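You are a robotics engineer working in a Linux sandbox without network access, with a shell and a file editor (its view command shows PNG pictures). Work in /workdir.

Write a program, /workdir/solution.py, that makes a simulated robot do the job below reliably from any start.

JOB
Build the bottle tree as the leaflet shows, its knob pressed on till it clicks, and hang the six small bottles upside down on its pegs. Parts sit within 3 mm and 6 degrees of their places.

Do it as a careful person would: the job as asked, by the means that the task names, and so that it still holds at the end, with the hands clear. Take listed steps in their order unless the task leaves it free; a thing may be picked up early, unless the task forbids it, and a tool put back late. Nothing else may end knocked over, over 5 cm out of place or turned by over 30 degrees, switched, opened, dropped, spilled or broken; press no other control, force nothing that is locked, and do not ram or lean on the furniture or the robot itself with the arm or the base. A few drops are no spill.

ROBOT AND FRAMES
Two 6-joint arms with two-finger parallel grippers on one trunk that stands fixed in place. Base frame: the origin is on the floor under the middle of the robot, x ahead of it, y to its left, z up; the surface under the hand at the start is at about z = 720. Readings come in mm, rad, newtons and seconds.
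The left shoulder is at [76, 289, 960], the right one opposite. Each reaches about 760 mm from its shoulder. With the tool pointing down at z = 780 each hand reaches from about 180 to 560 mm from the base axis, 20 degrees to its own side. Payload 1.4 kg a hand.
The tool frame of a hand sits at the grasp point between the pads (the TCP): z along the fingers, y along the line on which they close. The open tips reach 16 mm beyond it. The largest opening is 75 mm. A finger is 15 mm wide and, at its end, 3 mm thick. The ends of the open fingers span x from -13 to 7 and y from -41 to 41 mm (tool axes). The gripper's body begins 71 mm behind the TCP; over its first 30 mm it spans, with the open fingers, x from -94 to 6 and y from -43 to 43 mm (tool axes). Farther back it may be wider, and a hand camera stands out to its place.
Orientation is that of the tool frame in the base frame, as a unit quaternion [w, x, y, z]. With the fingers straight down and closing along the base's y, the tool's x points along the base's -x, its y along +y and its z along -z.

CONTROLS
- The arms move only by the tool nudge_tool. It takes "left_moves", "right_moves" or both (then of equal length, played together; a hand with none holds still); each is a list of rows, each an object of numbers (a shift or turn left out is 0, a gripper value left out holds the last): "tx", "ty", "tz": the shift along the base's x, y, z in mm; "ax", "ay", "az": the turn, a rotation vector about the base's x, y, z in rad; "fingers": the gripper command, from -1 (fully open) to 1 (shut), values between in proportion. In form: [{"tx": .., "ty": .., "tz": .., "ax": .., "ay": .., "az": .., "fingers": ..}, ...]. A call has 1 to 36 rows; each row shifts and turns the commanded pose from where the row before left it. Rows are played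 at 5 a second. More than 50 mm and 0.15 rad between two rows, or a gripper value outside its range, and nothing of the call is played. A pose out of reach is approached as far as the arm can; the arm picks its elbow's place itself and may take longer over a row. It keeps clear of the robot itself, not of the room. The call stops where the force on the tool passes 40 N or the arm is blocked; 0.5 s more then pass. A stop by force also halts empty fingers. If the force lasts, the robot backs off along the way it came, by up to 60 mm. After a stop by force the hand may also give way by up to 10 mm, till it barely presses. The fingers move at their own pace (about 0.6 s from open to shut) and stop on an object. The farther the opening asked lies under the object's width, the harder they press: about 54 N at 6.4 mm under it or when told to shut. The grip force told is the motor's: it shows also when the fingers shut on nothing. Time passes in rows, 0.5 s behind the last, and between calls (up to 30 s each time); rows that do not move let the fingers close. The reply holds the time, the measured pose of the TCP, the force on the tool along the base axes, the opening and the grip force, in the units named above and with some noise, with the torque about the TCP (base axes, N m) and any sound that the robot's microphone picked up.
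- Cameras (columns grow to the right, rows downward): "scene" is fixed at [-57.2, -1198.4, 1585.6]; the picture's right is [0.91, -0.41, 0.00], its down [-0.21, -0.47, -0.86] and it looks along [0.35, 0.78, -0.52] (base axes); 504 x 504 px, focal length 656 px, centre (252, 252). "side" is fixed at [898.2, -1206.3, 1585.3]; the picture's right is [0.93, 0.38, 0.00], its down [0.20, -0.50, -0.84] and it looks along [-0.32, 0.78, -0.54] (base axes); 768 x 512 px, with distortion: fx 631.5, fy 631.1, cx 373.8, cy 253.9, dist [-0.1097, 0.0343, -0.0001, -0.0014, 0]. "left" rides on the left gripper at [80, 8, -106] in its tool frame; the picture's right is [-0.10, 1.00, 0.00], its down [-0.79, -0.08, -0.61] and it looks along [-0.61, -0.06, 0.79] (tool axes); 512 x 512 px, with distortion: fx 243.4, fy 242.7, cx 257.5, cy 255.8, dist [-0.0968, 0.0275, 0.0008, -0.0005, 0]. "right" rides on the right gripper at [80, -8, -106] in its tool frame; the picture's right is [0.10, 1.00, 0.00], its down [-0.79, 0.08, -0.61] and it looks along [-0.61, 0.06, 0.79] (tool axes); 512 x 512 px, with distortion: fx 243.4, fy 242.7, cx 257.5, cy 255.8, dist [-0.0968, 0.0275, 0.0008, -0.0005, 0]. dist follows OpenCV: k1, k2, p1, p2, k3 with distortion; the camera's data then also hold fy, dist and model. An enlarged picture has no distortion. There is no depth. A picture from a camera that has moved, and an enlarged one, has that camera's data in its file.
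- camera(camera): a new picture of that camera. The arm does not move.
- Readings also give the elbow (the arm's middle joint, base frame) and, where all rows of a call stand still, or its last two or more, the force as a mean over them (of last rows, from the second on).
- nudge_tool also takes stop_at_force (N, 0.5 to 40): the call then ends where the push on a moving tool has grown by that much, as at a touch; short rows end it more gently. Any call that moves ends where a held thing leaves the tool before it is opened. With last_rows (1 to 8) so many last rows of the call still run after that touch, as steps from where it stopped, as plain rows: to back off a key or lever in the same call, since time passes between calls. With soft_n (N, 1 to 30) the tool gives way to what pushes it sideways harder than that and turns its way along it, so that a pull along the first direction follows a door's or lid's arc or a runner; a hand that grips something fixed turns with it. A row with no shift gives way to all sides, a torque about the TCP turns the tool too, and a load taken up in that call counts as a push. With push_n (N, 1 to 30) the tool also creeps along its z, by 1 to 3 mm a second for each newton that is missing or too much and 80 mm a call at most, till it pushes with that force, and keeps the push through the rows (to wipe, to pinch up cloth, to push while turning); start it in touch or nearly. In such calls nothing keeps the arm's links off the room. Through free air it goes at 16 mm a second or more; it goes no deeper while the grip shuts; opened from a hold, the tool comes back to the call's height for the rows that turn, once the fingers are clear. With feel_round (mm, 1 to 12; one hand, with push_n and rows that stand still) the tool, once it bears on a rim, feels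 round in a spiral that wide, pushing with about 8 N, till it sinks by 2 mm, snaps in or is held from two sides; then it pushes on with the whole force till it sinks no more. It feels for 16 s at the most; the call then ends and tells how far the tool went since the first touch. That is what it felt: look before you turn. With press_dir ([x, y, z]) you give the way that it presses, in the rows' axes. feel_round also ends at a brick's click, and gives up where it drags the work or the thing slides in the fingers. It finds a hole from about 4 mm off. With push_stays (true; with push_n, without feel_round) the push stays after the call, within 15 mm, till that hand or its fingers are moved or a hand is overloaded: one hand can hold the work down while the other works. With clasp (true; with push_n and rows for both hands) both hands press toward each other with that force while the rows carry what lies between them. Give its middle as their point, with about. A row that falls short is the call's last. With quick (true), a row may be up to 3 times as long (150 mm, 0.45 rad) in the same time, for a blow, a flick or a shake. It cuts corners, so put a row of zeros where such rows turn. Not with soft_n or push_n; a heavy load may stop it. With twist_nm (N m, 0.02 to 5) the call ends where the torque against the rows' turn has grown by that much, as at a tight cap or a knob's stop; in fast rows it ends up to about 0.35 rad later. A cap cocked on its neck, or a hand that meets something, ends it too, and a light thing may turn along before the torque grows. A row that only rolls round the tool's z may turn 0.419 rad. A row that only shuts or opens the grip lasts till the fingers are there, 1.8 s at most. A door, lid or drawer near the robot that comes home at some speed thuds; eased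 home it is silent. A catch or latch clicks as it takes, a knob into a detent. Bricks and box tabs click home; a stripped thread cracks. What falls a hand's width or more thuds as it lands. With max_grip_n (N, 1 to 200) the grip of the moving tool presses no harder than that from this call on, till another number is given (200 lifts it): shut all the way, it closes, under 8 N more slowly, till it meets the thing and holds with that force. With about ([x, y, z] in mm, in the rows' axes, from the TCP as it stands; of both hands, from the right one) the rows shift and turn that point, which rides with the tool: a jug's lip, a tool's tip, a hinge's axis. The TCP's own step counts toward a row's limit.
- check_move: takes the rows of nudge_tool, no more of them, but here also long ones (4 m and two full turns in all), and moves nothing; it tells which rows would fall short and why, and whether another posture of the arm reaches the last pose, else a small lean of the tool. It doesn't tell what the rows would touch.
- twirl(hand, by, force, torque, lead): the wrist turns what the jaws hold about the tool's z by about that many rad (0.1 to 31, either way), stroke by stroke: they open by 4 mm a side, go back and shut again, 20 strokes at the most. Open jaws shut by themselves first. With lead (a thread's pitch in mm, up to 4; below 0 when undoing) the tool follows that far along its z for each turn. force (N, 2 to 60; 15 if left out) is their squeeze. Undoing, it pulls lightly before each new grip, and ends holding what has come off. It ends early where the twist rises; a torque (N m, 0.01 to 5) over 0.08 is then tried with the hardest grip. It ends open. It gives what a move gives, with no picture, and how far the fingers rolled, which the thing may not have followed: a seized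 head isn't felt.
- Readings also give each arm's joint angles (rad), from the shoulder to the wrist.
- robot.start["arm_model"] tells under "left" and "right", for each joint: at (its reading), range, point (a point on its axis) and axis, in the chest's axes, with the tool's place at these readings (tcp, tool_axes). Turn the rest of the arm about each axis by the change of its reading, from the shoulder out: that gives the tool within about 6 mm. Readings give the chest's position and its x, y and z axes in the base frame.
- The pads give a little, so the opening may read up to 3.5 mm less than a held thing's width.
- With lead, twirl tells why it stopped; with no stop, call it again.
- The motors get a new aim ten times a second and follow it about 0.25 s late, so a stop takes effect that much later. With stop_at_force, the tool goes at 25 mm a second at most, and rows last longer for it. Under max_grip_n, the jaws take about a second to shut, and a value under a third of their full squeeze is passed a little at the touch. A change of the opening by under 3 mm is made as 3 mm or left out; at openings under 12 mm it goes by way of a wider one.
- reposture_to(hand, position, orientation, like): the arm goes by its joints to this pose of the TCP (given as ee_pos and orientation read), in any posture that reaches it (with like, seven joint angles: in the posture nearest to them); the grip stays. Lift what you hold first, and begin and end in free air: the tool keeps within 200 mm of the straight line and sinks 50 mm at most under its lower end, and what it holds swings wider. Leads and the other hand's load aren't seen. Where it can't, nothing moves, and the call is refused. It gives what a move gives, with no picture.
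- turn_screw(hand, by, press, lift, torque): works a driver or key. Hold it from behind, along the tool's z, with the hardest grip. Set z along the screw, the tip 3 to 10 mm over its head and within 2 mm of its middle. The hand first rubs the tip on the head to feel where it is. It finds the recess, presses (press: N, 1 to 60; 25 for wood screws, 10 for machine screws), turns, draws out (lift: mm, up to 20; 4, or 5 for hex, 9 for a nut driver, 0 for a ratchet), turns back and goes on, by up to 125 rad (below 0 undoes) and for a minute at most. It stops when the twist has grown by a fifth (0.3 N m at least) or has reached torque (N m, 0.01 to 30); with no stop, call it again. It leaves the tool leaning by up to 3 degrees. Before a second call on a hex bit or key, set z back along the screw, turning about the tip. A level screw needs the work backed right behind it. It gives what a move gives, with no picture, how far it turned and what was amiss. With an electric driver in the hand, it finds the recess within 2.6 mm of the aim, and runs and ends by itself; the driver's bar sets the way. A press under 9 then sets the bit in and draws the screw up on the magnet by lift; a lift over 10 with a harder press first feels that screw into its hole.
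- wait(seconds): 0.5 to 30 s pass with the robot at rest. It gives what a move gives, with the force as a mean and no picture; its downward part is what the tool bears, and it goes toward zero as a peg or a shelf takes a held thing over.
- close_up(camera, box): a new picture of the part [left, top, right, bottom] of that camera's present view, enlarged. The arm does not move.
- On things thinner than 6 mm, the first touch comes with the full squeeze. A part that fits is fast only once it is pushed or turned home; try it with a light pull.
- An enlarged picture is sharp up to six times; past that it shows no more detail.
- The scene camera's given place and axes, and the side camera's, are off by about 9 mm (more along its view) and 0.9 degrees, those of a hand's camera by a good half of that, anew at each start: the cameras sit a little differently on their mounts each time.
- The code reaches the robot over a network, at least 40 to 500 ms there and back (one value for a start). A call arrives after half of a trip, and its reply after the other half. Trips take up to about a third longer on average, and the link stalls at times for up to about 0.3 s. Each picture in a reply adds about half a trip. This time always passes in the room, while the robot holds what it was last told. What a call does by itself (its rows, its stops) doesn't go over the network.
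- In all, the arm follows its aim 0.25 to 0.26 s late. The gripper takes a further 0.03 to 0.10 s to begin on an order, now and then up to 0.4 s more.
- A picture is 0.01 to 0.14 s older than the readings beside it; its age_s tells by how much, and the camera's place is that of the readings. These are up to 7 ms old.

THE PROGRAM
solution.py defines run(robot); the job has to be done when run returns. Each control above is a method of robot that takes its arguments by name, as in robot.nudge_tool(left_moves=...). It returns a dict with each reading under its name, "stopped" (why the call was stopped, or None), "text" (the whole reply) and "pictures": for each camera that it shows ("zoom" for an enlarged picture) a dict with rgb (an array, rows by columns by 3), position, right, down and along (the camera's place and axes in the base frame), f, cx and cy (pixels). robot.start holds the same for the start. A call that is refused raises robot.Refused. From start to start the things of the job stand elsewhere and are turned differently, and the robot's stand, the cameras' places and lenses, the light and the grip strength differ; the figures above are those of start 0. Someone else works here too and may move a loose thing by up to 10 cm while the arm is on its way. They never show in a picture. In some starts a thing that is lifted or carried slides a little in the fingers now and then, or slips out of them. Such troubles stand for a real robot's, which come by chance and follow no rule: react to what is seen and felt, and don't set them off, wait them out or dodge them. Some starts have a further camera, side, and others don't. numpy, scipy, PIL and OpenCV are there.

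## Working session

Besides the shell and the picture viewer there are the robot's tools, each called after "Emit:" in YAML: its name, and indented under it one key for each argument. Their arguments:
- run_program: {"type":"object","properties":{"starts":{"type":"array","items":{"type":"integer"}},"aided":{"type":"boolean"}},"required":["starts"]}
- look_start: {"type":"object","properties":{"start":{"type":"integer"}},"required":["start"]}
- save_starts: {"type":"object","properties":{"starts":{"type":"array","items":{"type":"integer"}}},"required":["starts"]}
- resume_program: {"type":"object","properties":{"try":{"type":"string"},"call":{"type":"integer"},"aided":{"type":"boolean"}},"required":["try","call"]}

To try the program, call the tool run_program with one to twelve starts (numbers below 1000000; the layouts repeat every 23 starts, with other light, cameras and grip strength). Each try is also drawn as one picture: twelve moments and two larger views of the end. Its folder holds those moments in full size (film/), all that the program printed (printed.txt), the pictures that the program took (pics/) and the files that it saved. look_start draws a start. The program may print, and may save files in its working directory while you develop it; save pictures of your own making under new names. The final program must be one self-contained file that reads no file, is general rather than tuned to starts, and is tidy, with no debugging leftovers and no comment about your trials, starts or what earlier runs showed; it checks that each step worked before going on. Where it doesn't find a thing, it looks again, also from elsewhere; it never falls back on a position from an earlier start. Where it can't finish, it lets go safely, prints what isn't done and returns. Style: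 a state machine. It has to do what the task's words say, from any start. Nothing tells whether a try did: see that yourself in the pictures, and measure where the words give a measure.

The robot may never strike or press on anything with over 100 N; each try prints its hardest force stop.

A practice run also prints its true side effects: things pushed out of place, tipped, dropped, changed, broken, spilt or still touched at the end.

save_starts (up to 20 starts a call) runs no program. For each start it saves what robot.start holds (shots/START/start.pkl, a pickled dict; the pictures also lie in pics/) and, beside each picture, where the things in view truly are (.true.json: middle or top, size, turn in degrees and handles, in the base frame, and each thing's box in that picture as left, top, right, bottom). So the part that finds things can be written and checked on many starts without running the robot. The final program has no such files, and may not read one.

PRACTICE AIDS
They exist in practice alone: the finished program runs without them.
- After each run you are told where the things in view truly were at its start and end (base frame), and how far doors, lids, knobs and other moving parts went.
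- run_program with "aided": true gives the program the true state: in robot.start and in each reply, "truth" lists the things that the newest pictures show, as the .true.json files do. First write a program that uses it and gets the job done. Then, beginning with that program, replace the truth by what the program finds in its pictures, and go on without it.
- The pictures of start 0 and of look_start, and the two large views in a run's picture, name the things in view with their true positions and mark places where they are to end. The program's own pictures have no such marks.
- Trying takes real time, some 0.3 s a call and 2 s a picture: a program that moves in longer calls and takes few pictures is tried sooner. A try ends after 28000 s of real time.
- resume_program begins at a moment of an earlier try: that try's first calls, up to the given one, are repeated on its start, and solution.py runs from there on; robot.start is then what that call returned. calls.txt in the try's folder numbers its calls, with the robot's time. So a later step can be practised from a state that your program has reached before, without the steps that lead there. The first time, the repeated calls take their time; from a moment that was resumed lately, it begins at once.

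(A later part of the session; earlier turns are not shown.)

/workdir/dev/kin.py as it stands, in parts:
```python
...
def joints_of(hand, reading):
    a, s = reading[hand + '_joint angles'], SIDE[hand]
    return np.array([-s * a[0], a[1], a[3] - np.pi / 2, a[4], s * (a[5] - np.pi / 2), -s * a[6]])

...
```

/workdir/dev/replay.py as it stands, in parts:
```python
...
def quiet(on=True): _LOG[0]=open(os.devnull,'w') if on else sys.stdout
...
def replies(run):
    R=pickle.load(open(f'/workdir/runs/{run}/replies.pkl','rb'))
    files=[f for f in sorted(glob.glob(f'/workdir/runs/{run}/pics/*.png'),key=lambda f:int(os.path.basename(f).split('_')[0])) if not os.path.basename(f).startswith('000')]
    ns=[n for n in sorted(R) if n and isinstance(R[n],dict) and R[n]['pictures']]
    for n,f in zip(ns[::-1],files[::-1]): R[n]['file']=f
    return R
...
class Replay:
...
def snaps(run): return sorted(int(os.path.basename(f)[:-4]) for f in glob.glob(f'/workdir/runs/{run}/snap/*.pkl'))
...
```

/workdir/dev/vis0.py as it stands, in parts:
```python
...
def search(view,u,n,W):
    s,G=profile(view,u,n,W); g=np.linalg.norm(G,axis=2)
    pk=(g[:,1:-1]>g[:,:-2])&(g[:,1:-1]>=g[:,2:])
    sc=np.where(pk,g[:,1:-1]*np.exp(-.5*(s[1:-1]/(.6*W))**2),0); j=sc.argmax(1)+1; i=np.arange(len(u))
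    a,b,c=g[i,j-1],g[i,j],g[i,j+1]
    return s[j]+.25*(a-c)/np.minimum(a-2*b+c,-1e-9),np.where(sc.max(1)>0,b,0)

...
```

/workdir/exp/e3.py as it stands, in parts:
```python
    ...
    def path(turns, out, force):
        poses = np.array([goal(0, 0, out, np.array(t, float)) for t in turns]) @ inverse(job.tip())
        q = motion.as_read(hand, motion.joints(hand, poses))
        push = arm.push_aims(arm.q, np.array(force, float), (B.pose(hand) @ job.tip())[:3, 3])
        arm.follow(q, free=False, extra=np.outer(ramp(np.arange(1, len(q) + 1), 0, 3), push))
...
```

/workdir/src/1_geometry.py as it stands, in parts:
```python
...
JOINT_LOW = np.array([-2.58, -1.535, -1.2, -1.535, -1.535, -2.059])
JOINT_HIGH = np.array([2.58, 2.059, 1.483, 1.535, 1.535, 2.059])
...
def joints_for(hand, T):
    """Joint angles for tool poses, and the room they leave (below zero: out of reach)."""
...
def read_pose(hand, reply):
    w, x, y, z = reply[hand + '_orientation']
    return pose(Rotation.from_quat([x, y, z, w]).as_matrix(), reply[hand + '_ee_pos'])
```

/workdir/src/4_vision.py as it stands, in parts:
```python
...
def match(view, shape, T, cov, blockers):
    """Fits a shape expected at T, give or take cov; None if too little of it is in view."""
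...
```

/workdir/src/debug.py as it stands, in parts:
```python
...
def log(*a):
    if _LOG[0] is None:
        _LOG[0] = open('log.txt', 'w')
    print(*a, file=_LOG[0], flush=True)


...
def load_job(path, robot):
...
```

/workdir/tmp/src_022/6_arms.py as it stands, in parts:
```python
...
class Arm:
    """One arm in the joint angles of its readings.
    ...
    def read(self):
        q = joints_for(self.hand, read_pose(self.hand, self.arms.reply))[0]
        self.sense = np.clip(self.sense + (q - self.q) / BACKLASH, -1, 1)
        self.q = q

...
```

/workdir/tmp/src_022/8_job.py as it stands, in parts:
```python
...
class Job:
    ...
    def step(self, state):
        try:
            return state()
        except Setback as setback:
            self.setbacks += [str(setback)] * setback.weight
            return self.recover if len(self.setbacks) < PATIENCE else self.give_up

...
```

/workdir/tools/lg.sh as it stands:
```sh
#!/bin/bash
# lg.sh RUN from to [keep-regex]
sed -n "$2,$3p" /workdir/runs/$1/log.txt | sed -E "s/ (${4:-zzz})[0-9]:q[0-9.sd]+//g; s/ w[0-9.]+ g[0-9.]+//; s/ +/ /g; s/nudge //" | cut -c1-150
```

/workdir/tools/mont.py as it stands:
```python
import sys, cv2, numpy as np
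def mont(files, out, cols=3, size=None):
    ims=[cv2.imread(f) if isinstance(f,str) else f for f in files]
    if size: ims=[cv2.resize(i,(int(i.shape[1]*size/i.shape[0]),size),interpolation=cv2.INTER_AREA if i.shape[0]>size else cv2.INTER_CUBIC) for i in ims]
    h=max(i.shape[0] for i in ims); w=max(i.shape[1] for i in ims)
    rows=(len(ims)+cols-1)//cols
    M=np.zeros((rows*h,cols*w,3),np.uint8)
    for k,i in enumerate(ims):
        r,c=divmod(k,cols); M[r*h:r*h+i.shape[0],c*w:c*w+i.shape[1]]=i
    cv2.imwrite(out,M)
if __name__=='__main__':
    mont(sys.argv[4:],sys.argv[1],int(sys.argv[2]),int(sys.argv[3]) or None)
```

```bash
cd /workdir && cat src/2_shapes.py | sed -n 95,264p
```

```text
        shown = rim | (first & second & (edges[:, 13] > 0))
        edges, rim = edges[shown], rim[shown]

        flanks = self.flanks[self.flanks[:, 9] >= spacing * norm(self.flanks[:, :3] - eye)]
        centre, axis, radius, outward, upward, _, side = np.split(flanks, (3, 6, 7, 8, 9, 10), 1)
        above = ((eye - centre) * axis).sum(1, keepdims=True)
        towards = eye - centre - above * axis
        cosine = (radius - upward / outward * above) / (norm(towards)[:, None] + 1e-9)
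        out = cosine * unit(towards) + side * np.sqrt(np.abs(1 - cosine ** 2)) * np.cross(axis, unit(towards))
        exists = np.abs(cosine[:, 0]) < 1
        return (np.vstack([edges[:, :3], (centre + radius * out)[exists]]),
                np.vstack([edges[:, 3:6], (outward * axis - upward * out)[exists]]),
                np.vstack([unit(edges[:, 6:9] + edges[:, 9:12]), (outward * out + upward * axis)[exists]]),
                np.r_[rim, np.ones(exists.sum(), bool)])

    def hides(self, eye, points):
        """Which of the points lie behind this shape, seen from the eye."""
        hidden = pass_by(eye, points, self.middle)[:, 0] < self.radius
        if not hidden.any():
            return hidden
        rays = points[hidden] - eye
        start, axis = eye - self.cones[:, :3], self.cones[:, 3:6]
        radius, slope, length = self.cones[:, 6:].T
        height, climb = (start * axis).sum(1), rays @ axis.T
        radius = radius + slope * height
        a = (rays ** 2).sum(1)[:, None] - (1 + slope ** 2) * climb ** 2 + 1e-9
        b = rays @ start.T - climb * (height + slope * radius)
        square = b * b - a * ((start ** 2).sum(1) - height ** 2 - radius ** 2)
        hit = np.zeros(len(rays), bool)
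        for side in (-1, 1):
            part = (side * np.sqrt(np.abs(square)) - b) / a
            level = height + part * climb
            hit |= ((square > 0) & (part > 0) & (part < 1) & (level > 0) & (level < length)).any(1)
        for planes in self.hulls:
            rate = rays @ planes[:, :3].T + 1e-12
            part = -(planes[:, :3] @ eye + planes[:, 3]) / rate
            hit |= np.where(rate < 0, part, 0).max(1) < np.where(rate > 0, part, 1).min(1).clip(max=1)
        hidden[hidden] = hit
        return hidden


class Balls:
    """Rows of centre and radius that stand for the arms, which only ever hide things."""
    colour = 'grey'

    def __init__(self, balls):
        self.balls = balls

    def hides(self, eye, points):
        return (pass_by(eye, points, self.balls[:, :3]) < self.balls[:, 3]).any(1)


def prism(corners, bottom, top):
    """Hull and wires of an upright prism whose corners run anticlockwise."""
    corners = np.c_[corners, np.zeros(len(corners))]
    ends = np.roll(corners, -1, 0)
    normals = np.cross(ends - corners, UP)
    wires = []
    for start, end, before, normal in zip(corners, ends, np.roll(normals, 1, 0), normals):
        wires += [(start + UP * bottom, start + UP * top, before, normal, False),
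                  (start + UP * top, end + UP * top, normal, UP, True),
                  (start + UP * bottom, end + UP * bottom, normal, -UP, False)]
    return {'hulls': [np.vstack([corners + UP * bottom, corners + UP * top])], 'wires': wires}


def sockets_at(height):
    return [spin(2, k * 120 * DEG) @ shift(48.5, 0, height) @ spin(1, 38 * DEG) for k in range(3)]


HERE = np.eye(4)
TRAY, TRAY_FLOOR, COLUMN, COLUMN_TOP, TIER_TOP = 116.0, 5.0, 24.0, 110.0, 85.0
PEG_RADIUS, PEG_LENGTH, SOCKET_DEPTH = 7.5, 115.0, 28.0
BOTTLE_LENGTH = 160.0
FOOT_SOCKETS, TIER_SOCKETS = sockets_at(73.3), sockets_at(66.0)
SOCKET = [(0, -58), (10, -58), (13.3, -31), (13.3, -0.8), (12.5, 0), (8.6, 0), (7.6, -1),
          (7.6, -SOCKET_DEPTH), (0, -SOCKET_DEPTH)], (3, 6)
SPIGOT = [carry(spin(2, k * 120 * DEG), (7.6, side * 8.6, 0))[:2] for k in range(3) for side in (-1, 1)]
HOLES = [shift(x, y, 8) for x in (-50, 0, 50) for y in (-25, 25)]

FOOT = Shape(
    'foot', 'red', period=120 * DEG, **prism(SPIGOT, COLUMN_TOP, 128),
    lathes=[(HERE, [(0, 0), (119, 0), (129.3, 22), (126.3, 22), (TRAY, TRAY_FLOOR), (40, TRAY_FLOOR), (COLUMN, 16),
                    (COLUMN, COLUMN_TOP - 1.2), (COLUMN - 1.2, COLUMN_TOP), (0, COLUMN_TOP)], (7,))]
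    + [(socket, *SOCKET) for socket in FOOT_SOCKETS],
    solids=[(HERE, 120, -120, 0, 1), (HERE, 130, 117, 0, 22), (HERE, 36, -36, 0, 12),
            (HERE, COLUMN, -COLUMN, 0, COLUMN_TOP), (HERE, 12, -12, COLUMN_TOP, 130)]
    + [(socket, 13.5, -13.5, -45, 0) for socket in FOOT_SOCKETS])
TIER = Shape(
    'upper tier', 'red', period=120 * DEG, falls=((78, 60), (122, 60), (144, 0)),
    lathes=[(HERE, [(0, 0), (COLUMN - 1, 0), (COLUMN, 1), (COLUMN, TIER_TOP - 1.2), (COLUMN - 1.2, TIER_TOP),
                    (9, TIER_TOP), (9, 95.5), (7.5, 97), (0, 97)], (3, 6))]
    + [(socket, *SOCKET) for socket in TIER_SOCKETS],
    solids=[(HERE, COLUMN, -COLUMN, 0, TIER_TOP), (HERE, 9, -9, TIER_TOP, 97)]
    + [(socket, 13.5, -13.5, -45, 0) for socket in TIER_SOCKETS])
KNOB = Shape(
    'knob', 'white', falls=((82, 0), (180, 0)),
    lathes=[(HERE, [(0, 0), (15, 0), (12.6, 20), (20, 24), (20, 31), (19.3, 33), (17.8, 34.8), (15.4, 36), (0, 36)], ())],
    solids=[(HERE, 15, -15, 0, 22), (HERE, 20, -20, 22, 36)])
PEG = Shape(
    'peg', 'white', falls=((90, 0),),
    lathes=[(HERE, [(0, 0), (5, 0), (PEG_RADIUS, 4), (PEG_RADIUS, PEG_LENGTH - 4), (5, PEG_LENGTH),
                    (0, PEG_LENGTH)], ())],
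    solids=[(HERE, PEG_RADIUS, -PEG_RADIUS, 0, PEG_LENGTH)])
BOTTLE = Shape(
    'bottle', 'green', falls=((90, 0),),
    lathes=[(HERE, [(0, 0), (24.5, 0), (26.4, 2), (26.4, 78.4), (12.7, 108), (12.7, 153.5), (13.7, 155.5),
                    (13.7, 158.5), (12.7, BOTTLE_LENGTH), (0, BOTTLE_LENGTH)], ())],
    solids=[(HERE, 26.5, -26.5, 0, 84), (HERE, 22, -22, 84, 96), (HERE, 17, -17, 96, 106),
            (HERE, 13.5, -13.5, 106, BOTTLE_LENGTH)])
HOLDER = Shape(
    'peg holder', 'brown', period=180 * DEG, **prism([(70, -45), (70, 45), (-70, 45), (-70, -45)], 0, 40),
    solids=[(shift(x, 0, 0), 45, -45, 0, 40) for x in (-25, 25)]
    + [(shift(x, y, 0), 18, -18, 0, 40) for x in (-56, 0, 56) for y in (-31, 31)])

OPEN = 74.9
FINGER_BACK = np.array([(5.5, 0, 16), (5.5, 2.6, 16), (6.4, 4.2, 4), (7.4, 5.6, -10), (8.4, 10.1, -25),
                        (9.5, 15.3, -40), (10.4, 19.4, -52), (10.9, 19.9, -60)])
FINGER_HEEL = np.array([(5.5, 0, 16), (-5.4, 0, 16.3), (-17.2, 0, 3), (-25.7, 0, -10), (-37, 0, -28)])
FINGERS = {side: Shape('finger', 'black', hulls=[(1, side, 1) * np.vstack(
    [FINGER_BACK[[1, 5]], FINGER_HEEL, [(x, y, -66) for x in (11, -70) for y in (0, 21)]])]) for side in (-1, 1)}
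OPEN_FINGERS = Shape('open fingers', 'black', wires=[
    (*(line[k:k + 2] + (0, OPEN / 2, 0)) * (1, side, 1), np.multiply(front, (1, side, 1)),
     np.multiply(back, (1, side, 1)), False)
    for line, front, back in ((FINGER_BACK, (1, 0, -0.1), (0, 0.6, 1)), (FINGER_HEEL, (0, -1, 0), (-0.5, 0, 1)))
    for k in range(len(line) - 1) for side in (-1, 1)])
PALM = Shape('palm', 'black', hulls=[[(x, y, z) for x in (8, -94) for y in (-45, 45) for z in (-59, -200)]])
FINGER_BALLS = np.array([(x, y, z, radius) for z, y, radius, row in (
    (14.5, 1.3, 1.7, (4, -4)), (8, 1.8, 2.2, (4, -3, -10)), (0, 2.3, 2.7, (4, -6, -16)), (-9, 2.8, 3.3, (4, -9, -22)),
    (-19, 4, 5, (3, -12, -27)), (-30, 6, 7, (2, -16, -34)), (-43, 9, 9, (1, -18, -37, -54)),
    (-57, 12, 12, (0, -21, -42, -63, -84))) for x in row])
PALM_BALLS = np.array([(x, y, -78, 15) for x in (-6, -31, -57, -82) for y in (-31, 0, 31)]
                      + [(-44, 0, z, 31) for z in (-108, -135, -162, -182)] + [(-80, 0, -100, 14)]
                      + [(x, 0, -120, 9) for x in (-5, 15, 35, 55)] + [(72, 0, -119, 13), (88, 0, -117, 23)])
LINK_BALLS = {1: np.array([(0, 0, 130, 38), (0, 0, 200, 38), (0, 0, 264, 45)]),
              2: np.array([(0, 0, 50, 45), (50, 0, 60, 35), (100, 0, 60, 33), (150, 0, 60, 33),
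                           (195, 0, 60, 35), (245, 0, 60, 43)]),
              3: np.array([(35, 0, 55, 28), (74, 0, 50, 33), (74, 0, 72, 33)])}
SHOULDER_BALLS = np.array([(*shoulder + (10, 0, z), 50) for shoulder in SHOULDER.values() for z in (-40, 5, 55)])


def carry_balls(T, balls):
    centres = carry(T, balls[:, :3])
    return np.concatenate([centres, np.broadcast_to(balls[:, 3:], centres.shape[:-1] + (1,))], -1)


def hand_balls(opening):
    """The hand in its tool frame, fingers first."""
    return np.vstack([(FINGER_BALLS + (0, opening / 2, 0, 0)) * (1, side, 1, 1) for side in (-1, 1)]
                     + [PALM_BALLS])


def arm_balls(hand, q, tool_balls):
    frames = link_frames(hand, q)
    return np.concatenate([carry_balls(frames[link], balls) for link, balls in LINK_BALLS.items()]
                          + [carry_balls(frames[5] @ TOOL, tool_balls)], -2)


def carry_solids(T, solids):
    return np.hstack([carry(T, solids[:, :3]), solids[:, 3:6] @ T[:3, :3].T, solids[:, 6:]])


def distances(points, solids):
    """Signed distance of each point from the nearest of the solids."""
    centres, axes = solids[:, :3], solids[:, 3:6]
    along = points @ axes.T - (centres * axes).sum(1)
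    square = (points ** 2).sum(-1)[..., None] - 2 * points @ centres.T + (centres ** 2).sum(1)
    across = np.abs(np.sqrt(np.abs(square - along ** 2)) - solids[:, 7]) - solids[:, 6]
    along = np.abs(along) - solids[:, 8]
    return (np.maximum(along, across).clip(max=0) + np.hypot(along.clip(0), across.clip(0))).min(-1)
```

```bash
cd /workdir && cat src/6_arms.py; grep -n "SETBACK\|Setback\|STATE\|==" runs/022_start162/log.txt | head -70
```

```text
# ----------------------------------------------------------------------------------------- arms

class Setback(Exception):
    """A step did not go as planned; the weight tells how much of the job's patience that uses up."""

    def __init__(self, text, weight=1):
        super().__init__(text)
        self.weight = weight


ROW_KEYS = ('tx', 'ty', 'tz', 'ax', 'ay', 'az')
ROW_LIMIT, ROWS_A_CALL = (49.0, 0.148), 36
BRISK, CAREFUL, SLOW = (42.0, 0.125), (18.0, 0.08), (7.0, 0.04)
STIFFNESS = np.array([80.0, 80.0, 80.0, 10.0, 10.0, 10.0])
FRICTION = np.array([0.0, 0.16, 0.16, 0.055, 0.06, 0.075])
IDLE_BAND = np.array([0.0075, 0.0085, 0.0085, 0.022, 0.0185, 0.018])
SWING = np.array([0.001, 0.003, 0.008, 0.005, 0.001, 0.001])
STEP_SCATTER = np.array([0.0025, 0.006, 0.007, 0.007, 0.004, 0.004])
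BACKLASH, ASTRAY = 0.0023, 0.075
JOINT_SETS = (np.arange(64)[:, None] >> np.arange(6)) % 2


def tool_steps(hand, path):
    """Shift and turn of the tool, in the base's axes, between neighbours on a path of joint angles."""
    T = tool_pose(hand, path)
    turns = Rotation.from_matrix(T[1:, :3, :3] @ np.swapaxes(T[:-1, :3, :3], 1, 2)).as_rotvec()
    return np.hstack([np.diff(T[:, :3, 3], axis=0), turns])


def duration(steps, speed):
    return np.maximum(norm(steps[:, :3]) / speed[0], norm(steps[:, 3:]) / speed[1])


def paced(hand, corners, speed):
    """A point for each row along a path through the corners, easing in and out."""
    path = np.vstack([np.linspace(a, b, 12) for a, b in zip(corners, corners[1:])])
    rows = np.maximum(duration(tool_steps(hand, path), speed), np.abs(np.diff(path, axis=0)).max(1) / 0.16)
    along = np.r_[0, np.cumsum(rows + 1e-9)]
    count = np.arange(1, int(along[-1]) + 4)
    pace = np.cumsum(np.minimum(np.minimum(count, count[::-1]) / 2.5, 1))
    return np.column_stack([np.interp(pace / pace[-1] * along[-1], along, joint) for joint in path.T])


class Arm:
    """One arm in the joint angles of its readings.

    A joint comes to rest short of its aim, by a droop and by a friction band against its way,
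    which is narrower after a sudden step. Both are learned from the moves and added to the aims.
    """

    def __init__(self, arms, hand):
        self.arms, self.hand = arms, hand
        self.q = joints_for(hand, read_pose(hand, arms.reply))[0]
        self.aim, self.aim_known = self.q, False
        self.sense, self.droop, self.droop_here = np.zeros((3, 6))
        self.band, self.load = IDLE_BAND, 0.0

    @property
    def opening(self):
        return self.arms.reply[self.hand + '_gripper_width']

    @property
    def grip(self):
        return self.arms.reply[self.hand + '_grip_force']

    def read(self):
        q = joints_for(self.hand, read_pose(self.hand, self.arms.reply))[0]
        self.sense = np.clip(self.sense + (q - self.q) / BACKLASH, -1, 1)
        self.q = q

    def push_aims(self, q, force, point):
        """What to add to the aims for a force in N at a point."""
        return np.r_[force, np.cross(point, force)] @ joint_steps(self.hand, q) / 1000 / STIFFNESS

    def local_droop(self, q):
        return self.droop_here * np.exp(-np.abs(q - self.q).max() / 0.3)

    def aims_for(self, q, way):
        band = self.band + FRICTION * np.abs(gravity_torques(self.hand, q, self.load)) / STIFFNESS
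        lift = self.push_aims(q, 9.81 * self.load * UP, tool_pose(self.hand, q)[:3, 3])
        return q + self.droop + self.local_droop(q) + way * band + lift

    def play(self, aims, opening=None):
        """Sends the aims as rows; a stop raises a Setback."""
        rows = []
        for aim in np.clip(aims, JOINT_LOW, JOINT_HIGH):
            count = 1
            while duration(steps := tool_steps(self.hand, np.linspace(self.aim, aim, count + 1)), ROW_LIMIT).max() > 1:
                count += 1
            rows += [dict(zip(ROW_KEYS, map(float, step))) for step in steps]
            self.aim = aim
        if opening is not None:
            rows[0]['fingers'] = float(1 - 2 * opening / OPEN)
        self.aim_known = False
        for first in range(0, len(rows), ROWS_A_CALL):
            reply = self.arms.call('nudge_tool', **{self.hand + '_moves': rows[first:first + ROWS_A_CALL]})
            if reply['stopped']:
                raise Setback(f'the {self.hand} arm stopped: {reply["stopped"]}')
        self.aim_known = True

    def follow(self, path, opening=None, free=True, extra=0):
        """Moves through the points of a path, one a row; extra is added to their aims."""
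        way = np.clip((path[min(2, len(path) - 1)] - self.q) / 0.001, -1, 1)
        aims = [self.aims_for(self.q, 0.8 * way)]
        for before, q, more in zip([self.q, *path], path, np.broadcast_to(extra, np.shape(path))):
            way = np.clip(way + (q - before) / 0.001, -1, 1)
            aims.append(self.aims_for(q, way) + more - way * SWING * (len(path) == 1))
        far = np.abs(path - self.q).max() > 0.05
        self.droop_here = self.local_droop(path[-1])
        self.play(aims, opening)
        if free and np.abs(path[-1] - self.q).max() > ASTRAY:
            self.aim_known = False
            raise Setback(f'the {self.hand} arm did not get where it was sent')
        if free:
            short = np.clip(path[-1] - self.q, -0.02, 0.02) * (np.abs(way) == 1)
            self.droop, self.droop_here = self.droop + 0.04 * short, self.droop_here + 0.25 * short
            self.band = np.clip(self.band + 0.05 * short * way, 0.3 * IDLE_BAND, 2.5 * IDLE_BAND)
            if far:
                self.sense = np.where(np.abs(way) == 1, way, self.sense)
                self.arms.report()

    def relax(self):
        """Takes off whatever force the aims put on the work."""
        self.play(np.linspace(self.aim, self.aims_for(self.q, 0), 3)[1:])

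    def set_fingers(self, opening):
        self.play([self.aim], opening)
        for _ in range(3):
            before = self.opening
            if abs(before - opening) < 2 or (before > opening and self.grip > 20):
                break
            self.play([self.aim])
            if abs(self.opening - before) < 0.5:
                break

    def jump_to(self, q):
        """Goes to q by the robot's own motion, after which the aim is known again."""
        self.aim = np.clip(self.aims_for(q, 0), JOINT_LOW, JOINT_HIGH)
        T = tool_pose(self.hand, self.aim)
        x, y, z, w = map(float, Rotation.from_matrix(T[:3, :3]).as_quat())
        reply = self.arms.call('reposture_to', hand=self.hand, position=T[:3, 3].tolist(), orientation=[w, x, y, z])
        if reply['stopped']:
            raise Setback(f'the {self.hand} arm stopped: {reply["stopped"]}')
        self.aim_known = True


class Arms(dict):
    """Both arms, the last reply of the robot, and the belief that follows its readings."""

    def __init__(self, robot):
        super().__init__()
        self.robot, self.reply, self.heard = robot, robot.start, ''
        self.update({hand: Arm(self, hand) for hand in SIDE})
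        self.belief = Belief(self.postures())

    def call(self, control, **arguments):
        try:
            self.reply = getattr(self.robot, control)(**arguments)
        except self.robot.Refused as refusal:
            raise Setback(f'the robot refused a move: {refusal}') from refusal
        self.heard += str(self.reply.get('heard') or '')
        for arm in self.values():
            arm.read()
        self.report()
        return self.reply

    def postures(self):
        return {hand: Posture(arm.q, arm.sense, arm.opening, arm.load) for hand, arm in self.items()}

    def report(self):
        self.belief.visit(self.postures())


class Motion:
    """Moves the arms to true poses, as far as the belief knows them."""

    def __init__(self, arms, planner):
        self.arms, self.belief, self.planner = arms, arms.belief, planner

    def as_read(self, hand, path):
        arm, belief = self.arms[hand], self.belief
        sense, result = arm.sense, []
        for before, q in zip([belief.joints[hand], *path], path):
            sense = np.clip(sense + (q - before) / BACKLASH, -1, 1)
            result.append(q - belief.error_terms(hand, Posture(q, sense, 0, arm.load)) @ belief.errors[hand])
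        return np.array(result)

    @staticmethod
    def joints(hand, poses):
        q, room = joints_for(hand, poses)
        if np.min(room) < -0.06:
            raise Setback(f'the {hand} hand cannot reach there')
        return q

    def travel(self, hand, goal, opening=None):
        arm = self.arms[hand]
        corners = self.planner.way(hand, goal, opening or arm.opening)
        arm.follow(self.as_read(hand, paced(hand, corners, BRISK)), opening)

    def park(self, hand):
        rest = self.planner.rest(hand)
        if np.abs(self.belief.joints[hand] - rest).max() > 0.1:
            self.travel(hand, rest)

    def sweep(self, hand, poses, speed, free=True):
        corners = np.vstack([self.belief.joints[hand], self.joints(hand, poses)])
        self.arms[hand].follow(self.as_read(hand, paced(hand, corners, speed)), free=free)

    def slide(self, hand, goal, speed, free=True):
        """Moves the tool to a pose in a straight line."""
        start = self.belief.pose(hand)
        step = step_of_pose(inverse(start) @ goal)
        self.sweep(hand, start @ pose_of_step(np.outer(np.linspace(0.2, 1, 5), step)), speed, free)

    def effects(self, hand, frame):
        """How each joint moves a frame that rides on the tool, as a small step in that frame."""
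        return adjoint(inverse(self.belief.pose(hand) @ frame)) @ joint_steps(hand, self.belief.joints[hand])

    def trim(self, hand, goal, frame, weights, enough):
        """Nudges a frame that rides on the tool onto a goal, with the joints that step most surely."""
        for attempt in range(6):
            error = weights * step_of_pose(inverse(self.belief.pose(hand) @ frame) @ goal)
            effects = weights[:, None] * self.effects(hand, frame)
            moves = (np.linalg.pinv(effects * JOINT_SETS[:, None], 1e-3) @ error) * JOINT_SETS
            misses = norm(error - moves @ effects.T) ** 2 + 0.5 * JOINT_SETS @ (STEP_SCATTER * norm(effects.T)) ** 2
            move = moves[(misses + 100 * norm(moves) ** 2).argmin()]
            if norm(error) < enough * (1 + 0.12 * attempt) or not move.any():
                break
            self.arms[hand].follow(self.as_read(hand, [self.belief.joints[hand] + move]))

    def press(self, hand, poses, frame, force):
        """Takes the tool through poses, one a row, while a frame on it bears on the work with a force."""
        arm = self.arms[hand]
        path = self.as_read(hand, self.joints(hand, poses))
        shares = ramp(np.arange(1, len(path) + 1), 0, 2 + norm(force) / 6)
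        arm.follow(path, free=False, extra=[arm.push_aims(q, share * force, (tool_pose(hand, q) @ frame)[:3, 3])
                                            for q, share in zip(path, shares)])
        arm.relax()
1:== begin @0 t0 cpu0 
8:== survey @10 t16 cpu0 
19:== choose @14 t16 cpu12 
21:== fetch @15 t16 cpu15 left tier0
31:== choose @23 t105 cpu197 
32:== approach @23 t105 cpu197 left tier0
36:  !! SETBACK the left arm stopped: drop
37:== recover @25 t108 cpu197 
40:== choose @26 t110 cpu197 
42:== survey @27 t110 cpu197 
58:== choose @36 t110 cpu219 
60:== fetch @37 t110 cpu220 left tier0
71:== choose @46 t152 cpu220 
72:== hand_over @46 t152 cpu220 
74:  !! SETBACK the left arm stopped: stopped in row 7 (left hand): the held thing left the tool; the commanded pose is now the measured one
75:== recover @47 t155 cpu220 
77:== choose @48 t156 cpu220 
79:== survey @49 t156 cpu220 
95:== choose @58 t156 cpu243 
97:== fetch @59 t156 cpu244 left tier0
107:== choose @67 t198 cpu245 
108:== hand_over @67 t198 cpu245 
111:  !! SETBACK the right arm did not get where it was sent
112:== recover @69 t208 cpu245 
114:== choose @70 t209 cpu245 
115:== hand_over @70 t209 cpu245 
127:== choose @80 t233 cpu246 
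128:== approach @80 t233 cpu246 right tier0
138:== enter @88 t246 cpu247 
149:== feed @94 t254 cpu247 
150:== press @94 t254 cpu247 
163:== release @100 t266 cpu248 
167:== check @103 t272 cpu248 
172:== choose @106 t272 cpu248 
174:== fetch @107 t272 cpu248 left knob0
179:  !! SETBACK the knob is not where it was
180:== recover @114 t281 cpu249 
181:== choose @114 t281 cpu249 
183:== survey @115 t281 cpu249 
191:== choose @150 t318 cpu266 
193:== fetch @151 t318 cpu266 left knob0
198:  !! SETBACK the knob is not where it was
199:== recover @158 t327 cpu267 
200:== choose @158 t327 cpu267 
202:== survey @159 t327 cpu267 
210:== choose @194 t363 cpu283 
212:== fetch @195 t363 cpu283 left knob0
217:  !! SETBACK the knob is not where it was
218:== recover @202 t371 cpu284 
219:== choose @202 t371 cpu284 
221:== survey @203 t371 cpu284 
229:== choose @237 t406 cpu299 
231:== fetch @238 t406 cpu299 left knob0
236:  !! SETBACK the knob is not where it was
237:== recover @245 t415 cpu300 
238:== choose @245 t415 cpu300 
240:== survey @246 t415 cpu300 
248:== choose @281 t451 cpu316 
250:== fetch @282 t451 cpu316 left knob0
255:  !! SETBACK the knob is not where it was
256:== recover @289 t460 cpu317 
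257:== choose @289 t460 cpu317 
259:== survey @290 t460 cpu317 
267:== choose @326 t498 cpu334 
269:== fetch @327 t498 cpu334 left knob0
274:  !! SETBACK the knob is not where it was
275:== recover @334 t507 cpu335 
276:== choose @334 t507 cpu335 
278:== survey @335 t507 cpu335 
286:== choose @370 t543 cpu352 
```

```bash
cd /workdir && python - <<'E'
import glob,re
import numpy as np
from collections import defaultdict
D=defaultdict(list)
for f in sorted(glob.glob('runs/01[5-9]*/log.txt')+glob.glob('runs/02*/log.txt')):
    L=open(f).read().split('\n')
    for i,l in enumerate(L):
        m=re.match(r'== fetch @\d+ t\d+ cpu\d+ (\w+) (\w+)',l)
        if m:
            for l2 in L[i+1:i+6]:
                if 'camera' in l2 or 'look' in l2 or ':q' in l2:
                    q=re.search(m[2]+r':q([0-9.]+)',l2)
                    if q: D[m[2][:-1]].append((float(q[1]),f.split('/')[1])); break
for k,v in D.items():
    v=sorted(v); print(k,len(v),v[:14], np.percentile([a for a,_ in v],[10,50]))
E
tools/lg.sh 022_start162 107 127 'bottle|peg|holder'
```

```text
peg 120 [(0.24, '017_start6'), (0.36, '017_start6'), (0.54, '018_start1'), (0.61, '021_start146'), (0.64, '021_start148'), (0.65, '017_start6'), (0.66, '019_start126'), (0.68, '019_start121'), (0.69, '017_start6'), (0.7, '017_start6'), (0.7, '019_start126'), (0.7, '021_start146'), (0.7, '022_start156'), (0.71, '018_start6')] [0.7   0.855]
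tier 32 [(0.82, '019_start126'), (0.84, '019_start126'), (0.85, '018_start9'), (0.85, '021_start142'), (0.86, '022_start170'), (0.87, '021_start152'), (0.87, '022_start162'), (0.88, '019_start128'), (0.88, '021_start150'), (0.88, '022_start162'), (0.88, '022_start164'), (0.89, '021_start142'), (0.89, '022_start162'), (0.9, '021_start143')] [0.851 0.9  ]
knob 32 [(0.0, '021_start142'), (0.51, '018_start1'), (0.54, '022_start162'), (0.6, '022_start162'), (0.61, '021_start150'), (0.62, '022_start162'), (0.63, '022_start162'), (0.63, '022_start162'), (0.65, '022_start162'), (0.65, '022_start162'), (0.66, '022_start162'), (0.66, '022_start162'), (0.67, '022_start162'), (0.73, '019_start126')] [0.601 0.74 ]
bott 105 [(0.12, '021_start145'), (0.25, '021_start143'), (0.67, '018_start9'), (0.74, '022_start174'), (0.75, '021_start150'), (0.75, '022_start170'), (0.75, '022_start170'), (0.76, '021_start146'), (0.77, '018_start3'), (0.77, '019_start121'), (0.78, '022_start156'), (0.79, '022_start156'), (0.8, '018_start1'), (0.8, '021_start146')] [0.784 0.9  ]
== choose @67 t198 cpu245 
== hand_over @67 t198 cpu245 
 #68 t203 l20 p[ 533.3 125.9 1086.7] F[ 6.9 -1. -2.9]
 #69 t208 r19 p[ 505.7 -11.8 1089.9] F[-5.8 -2.5 0.3]
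 !! SETBACK the right arm did not get where it was sent
== recover @69 t208 cpu245 
 #70 t209 repos r0 p[ 505.2 -11.9 1092.4] F[ 0.4 -0.2 0.4]
== choose @70 t209 cpu245 
== hand_over @70 t209 cpu245 
 #71 t213 r19 p[ 310.5 -335.7 1021.8] F[ 4. -0.3 2.7]
 #72 t218 l17 p[521.5 225. 930.5] F[-8.8 1.1 -3.7]
 #73 t223 r24 p[498.3 85.5 939. ] F[-6.3 -3.2 3. ]
 #74 look right f243 hold0:q1.00s9 tier0:q0.76
 #75 t226 r8 p[483.7 156.2 942.2] F[-5.6 -4.5 2.5]
 #76 look right f438 tier0:q0.82
 trim [ 1.6 0.4 -0.9 -0.8 0.3 -0.3] -> [ 1.6 0.4 -0.9 -0.8 0.3 -0.3]
 #77 t228 r1 p[484.6 156.5 943. ] F[-3.6 -4.4 2.3]
 #78 t230 l2 p[520.6 225. 930.5] F[-0.9 0.7 -1.1]
 #79 t231 l1 p[520.3 224.2 930.8] F[ 0.3 0.3 -0.1]
 #80 t233 l7 p[509.9 237. 997.1] F[ 0.5 -1.6 -3.4]
== choose @80 t233 cpu246 
```

```bash
cd /workdir && export OMP_NUM_THREADS=1 OPENBLAS_NUM_THREADS=1 && cat dev/load.py && cat > dev/t_astray.py <<'E'
from replay import *
np.set_printoptions(precision=3,suppress=True,linewidth=160)
for run,n in (('022_start162',69),('019_start126',75)):
    R=replies(run)
    r=R[n]; print(run,r['text'][:600])
    (key,rows),=r['call'][1].items(); hand=key[:-6]
    T=read_pose(hand,R[n-1]); 
    print('q before',joints_for(hand,T))
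    for k,row in enumerate(rows):
        T=T.copy(); T[:3,3]+=[row['tx'],row['ty'],row['tz']]; T[:3,:3]=Rotation.from_rotvec([row['ax'],row['ay'],row['az']]).as_matrix()@T[:3,:3]
        print(k,joints_for(hand,T),T[:3,3])
    print('q after',joints_for(hand,read_pose(hand,r)), r[hand+'_joint angles'])
    print('after reposture',joints_for(hand,read_pose(hand,R[n+1])))
print(JOINT_LOW,JOINT_HIGH)
E
cd dev && python t_astray.py
```

```text
# exec all src files in the importing script's namespace, keeping file names for tracebacks
import glob,sys,pickle,time,json
sys.path[:0]=['/workdir/tools']
from mont import mont
for _f in sorted(glob.glob('/workdir/src/[0-9]_*.py')): exec(compile(open(_f).read(),_f,'exec'))
np.set_printoptions(precision=2,suppress=True,linewidth=170)
022_start162 t: 207.5
left_ee_pos: [532.4, 126.5, 1089.4]
left_orientation: [0.714, 0.47, 0.418, 0.308]
left_wrist_force: [6.5, -1.2, -2.4]
left_wrist_torque: [0.05, 0.14, -0.09]
left_gripper_width: 47.0
left_grip_force: 55.1
left_joint angles: [0.435, 0.206, 0.0, 2.323, -1.169, 1.569, -1.251]
left_elbow: [127.0, 268.8, 1217.8]
right_ee_pos: [505.7, -11.8, 1089.9]
right_orientation: [0.686, -0.648, 0.246, 0.222]
right_wrist_force: [-5.8, -2.5, 0.3]
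right_wrist_torque: [-0.02, 0.12, -0.08]
right_gripper_width: 63.0
right_grip_force: 0.2
right_joint angles: [0.295, 0.379, 0.0, 1.852, -0.775, 0.346, -0.787]
r
q before (array([-0.251, -0.347,  0.413,  1.043,  0.334, -0.625]), np.float64(0.4918337665575554))
0 (array([-0.237, -0.322,  0.384,  1.041,  0.337, -0.632]), np.float64(0.49411919279328664)) [ 320.919 -331.627 1025.333]
1 (array([-0.221, -0.299,  0.375,  0.987,  0.365, -0.639]), np.float64(0.5475248858897632)) [ 337.055 -326.556 1027.542]
2 (array([-0.193, -0.26 ,  0.367,  0.891,  0.411, -0.645]), np.float64(0.6437353568968787)) [ 363.567 -316.419 1030.509]
3 (array([-0.159, -0.213,  0.356,  0.773,  0.468, -0.654]), np.float64(0.7622862693958885)) [ 394.347 -301.807 1035.106]
4 (array([-0.125, -0.166,  0.346,  0.655,  0.525, -0.662]), np.float64(0.8796711520473064)) [ 422.445 -285.201 1040.52 ]
5 (array([-0.092, -0.119,  0.336,  0.539,  0.581, -0.671]), np.float64(0.9536451401803333)) [ 447.615 -266.881 1046.521]
6 (array([-0.058, -0.074,  0.327,  0.424,  0.637, -0.679]), np.float64(0.89798781505649)) [ 469.662 -247.166 1052.875]
7 (array([-0.025, -0.029,  0.318,  0.31 ,  0.692, -0.688]), np.float64(0.8426444026004499)) [ 488.588 -226.247 1059.395]
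8 (array([ 0.007,  0.015,  0.31 ,  0.197,  0.747, -0.697]), np.float64(0.7876392644231658)) [ 504.299 -204.423 1065.863]
9 (array([ 0.04 ,  0.059,  0.303,  0.085,  0.802, -0.707]), np.float64(0.7330692870392502)) [ 516.749 -182.023 1072.064]
10 (array([ 0.072,  0.103,  0.295, -0.027,  0.856, -0.716]), np.float64(0.6786942217795409)) [ 526.006 -159.235 1077.826]
11 (array([ 0.105,  0.146,  0.289, -0.138,  0.91 , -0.726]), np.float64(0.624536597337967)) [ 532.108 -136.341 1082.959]
12 (array([ 0.137,  0.188,  0.282, -0.249,  0.964, -0.737]), np.float64(0.5706284409701968)) [ 535.139 -113.615 1087.287]
13 (array([ 0.169,  0.231,  0.277, -0.358,  1.018, -0.748]), np.float64(0.5168170717454117)) [ 535.226  -91.238 1090.658]
14 (array([ 0.201,  0.273,  0.271, -0.467,  1.072, -0.759]), np.float64(0.4631175763572115)) [ 532.508  -69.444 1092.924]
15 (array([ 0.233,  0.315,  0.266, -0.574,  1.126, -0.772]), np.float64(0.40937958188343404)) [ 527.138  -48.416 1093.95 ]
16 (array([ 0.265,  0.357,  0.262, -0.68 ,  1.18 , -0.787]), np.float64(0.3552176738410602)) [ 519.246  -28.302 1093.612]
17 (array([ 0.291,  0.39 ,  0.258, -0.764,  1.223, -0.8  ]), np.float64(0.3118768210167451)) [ 511.304  -12.999 1092.288]
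18 (array([ 0.304,  0.406,  0.257, -0.804,  1.245, -0.807]), np.float64(0.2902056002078939)) [ 506.83    -5.635 1091.26 ]
q after (array([ 0.296,  0.379,  0.282, -0.777,  1.223, -0.786]), np.float64(0.31206427062143427)) [0.295, 0.379, 0.0, 1.852, -0.775, 0.346, -0.787]
after reposture (array([ 0.295,  0.379,  0.28 , -0.79 ,  1.23 , -0.786]), np.float64(0.3050007954103582))
019_start126 t: 126.8
left_ee_pos: [305.0, 322.2, 1022.6]
left_orientation: [0.262, 0.215, 0.938, -0.074]
left_wrist_force: [1.9, -1.6, -3.1]
left_wrist_torque: [0.1, -0.04, 0.08]
left_gripper_width: 64.0
left_grip_force: 0.1
left_joint angles: [-0.232, -0.349, 0.0, 1.976, 1.089, 1.211, -0.606]
left_elbow: [-7.7, 283.9, 1208.0]
right_ee_pos: [326.7, 3.9, 777.4]
right_orientation: [0.335, -0.372, 0.85, 0.163]
right_wrist_force: [0.4, -0.8, 3.2]
right_wrist_torque: [-0.11, 0.04, 0.12]
right_gripper_width: 64.0
right_grip_force: 0.0
right_joint angles: [0.841, 0.463, 0.0, 2.367, -0.45, 1.553, 0.023]
right_elb
q before (array([-0.257, -0.321,  0.408,  1.129,  0.354, -0.619]), np.float64(0.4064333129545361))
0 (array([-0.242, -0.287,  0.401,  1.134,  0.317, -0.587]), np.float64(0.4007939065952184)) [ 296.776 -328.946 1006.196]
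1 (array([-0.194, -0.26 ,  0.415,  1.075,  0.295, -0.555]), np.float64(0.46020409139664364)) [ 308.784 -322.306  998.067]
2 (array([-0.096, -0.217,  0.436,  0.971,  0.266, -0.499]), np.float64(0.5644964497477045)) [ 329.766 -302.319  986.046]
3 (array([ 0.023, -0.166,  0.462,  0.845,  0.232, -0.432]), np.float64(0.6895471097873016)) [ 351.365 -273.024  971.568]
4 (array([ 0.136, -0.118,  0.487,  0.726,  0.2  , -0.368]), np.float64(0.809486736078582)) [ 367.509 -240.176  957.725]
5 (array([ 0.245, -0.072,  0.511,  0.61 ,  0.169, -0.305]), np.float64(0.9250235694569784)) [ 378.077 -204.955  944.535]
6 (array([ 0.351, -0.029,  0.535,  0.498,  0.14 , -0.245]), np.float64(0.9482391548488946)) [ 383.113 -168.428  932.02 ]
7 (array([ 0.453,  0.013,  0.558,  0.39 ,  0.111, -0.186]), np.float64(0.9246916584885241)) [ 382.792 -131.398  920.156]
8 (array([ 0.553,  0.054,  0.582,  0.284,  0.083, -0.129]), np.float64(0.9013561295867405)) [377.334 -94.605 908.939]
9 (array([ 0.651,  0.093,  0.605,  0.18 ,  0.056, -0.073]), np.float64(0.8781612869899891)) [367.013 -58.711 898.372]
10 (array([ 0.746,  0.132,  0.628,  0.078,  0.029, -0.018]), np.float64(0.8550488569694079)) [352.144 -24.293 888.458]
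11 (array([ 0.838,  0.171,  0.652, -0.023,  0.004,  0.034]), np.float64(0.8314066507171436)) [333.648   7.519 878.585]
12 (array([ 0.838,  0.27 ,  0.699, -0.171,  0.004,  0.034]), np.float64(0.7840458261894248)) [335.793   9.913 843.569]
13 (array([ 0.838,  0.37 ,  0.747, -0.319,  0.004,  0.034]), np.float64(0.7363699365945866)) [334.721   8.715 809.667]
14 (array([ 0.838,  0.449,  0.785, -0.437,  0.004,  0.034]), np.float64(0.6980260400968308)) [331.694   5.336 783.786]
15 (array([ 0.838,  0.489,  0.804, -0.497,  0.004,  0.034]), np.float64(0.6787925666202717)) [329.505   2.892 771.365]
q after (array([ 0.841,  0.463,  0.797, -0.452,  0.017,  0.023]), np.float64(0.6860468642352293)) [0.841, 0.463, 0.0, 2.367, -0.45, 1.553, 0.023]
after reposture (array([ 0.841,  0.462,  0.795, -0.469,  0.019,  0.02 ]), np.float64(0.6877464236511925))
[-2.58  -1.535 -1.2   -1.535 -1.535 -2.059] [2.58  2.059 1.483 1.535 1.535 2.059]
```

```bash
cd /workdir && grep -n "SETBACK" runs/019_start126/log.txt; grep -c "did not get where" runs/0[12]*/log.txt | grep -v ":0"; grep -n "SETBACK.*stopped: stopped" runs/01[5-9]*/log.txt runs/02*/log.txt | cut -c1-200; cat > dev/t_astray2.py <<'E'
from replay import *
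import load
np.set_printoptions(precision=3,suppress=True,linewidth=160)
old=Arm.follow
def follow(self,path,*a,**k):
    q0,aim0=self.q,self.aim
    try: return old(self,path,*a,**k)
    finally: print(self.hand,'aim-q before',aim0-q0,'| path-q',path[-1]-self.q,'aim-q',self.aim-self.q)
Arm.follow=follow
quiet()
for run,n in (('022_start162',70),('019_start126',76)):
    k=max(s for s in snaps(run) if s<n-1);r=Replay(run,k,n);J=load_job(f'/workdir/runs/{run}/snap/{k:03d}.pkl',r)
    st=getattr(J,J.debug_state)
    try:
        while st: st=J.step(st)
    except Done: pass
E
cd dev; OMP_NUM_THREADS=1 python t_astray2.py
```

```text
30:  !! SETBACK the left arm stopped: stopped in row 8 (left hand): the held thing left the tool; the commanded pose is now the measured one
123:  !! SETBACK the right arm did not get where it was sent
runs/018_start9/log.txt:1
runs/019_start126/log.txt:1
runs/022_start162/log.txt:1
runs/019_start126/log.txt:30:  !! SETBACK the left arm stopped: stopped in row 8 (left hand): the held thing left the tool; the commanded pose is now the measured one
runs/019_start128/log.txt:35:  !! SETBACK the right arm stopped: stopped in row 8 (right hand): the held thing left the tool; the commanded pose is now the measured one
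runs/019_start128/log.txt:133:  !! SETBACK the left arm stopped: stopped in row 8 (left hand): the held thing left the tool; the commanded pose is now the measured one
runs/020_start48/log.txt:64:  !! SETBACK the right arm stopped: stopped in row 7 (right hand): the held thing left the tool; the commanded pose is now the measured one
runs/022_start162/log.txt:74:  !! SETBACK the left arm stopped: stopped in row 7 (left hand): the held thing left the tool; the commanded pose is now the measured one
left aim-q before [ 0.01  -0.047 -0.03   0.027 -0.02   0.015] | path-q [-0.004 -0.007 -0.001 -0.005  0.003 -0.002] aim-q [-0.012 -0.04   0.012 -0.07   0.02   0.022]
right aim-q before [-0.009 -0.014  0.011 -0.017  0.014 -0.012] | path-q [-0.006  0.025 -0.011 -0.084  0.021  0.051] aim-q [ 0.001  0.051 -0.031 -0.113  0.041  0.032]
right aim-q before [ 0.001 -0.     0.001  0.013 -0.007 -0.001] | path-q [-0.547 -0.733  0.132  1.843 -0.908  0.167] aim-q [-0.554 -0.748  0.151  1.87  -0.928  0.185]
left aim-q before [ 0.007 -0.022  0.007  0.04  -0.021  0.013] | path-q [ 0.006 -0.002  0.009  0.004 -0.003  0.007] aim-q [ 0.013 -0.019 -0.014  0.031 -0.025  0.025]
right aim-q before [-0.01  -0.024  0.025 -0.028  0.023 -0.02 ] | path-q [-0.008  0.01   0.016 -0.082  0.003 -0.026] aim-q [-0.001  0.034  0.033 -0.113 -0.016 -0.008]
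```

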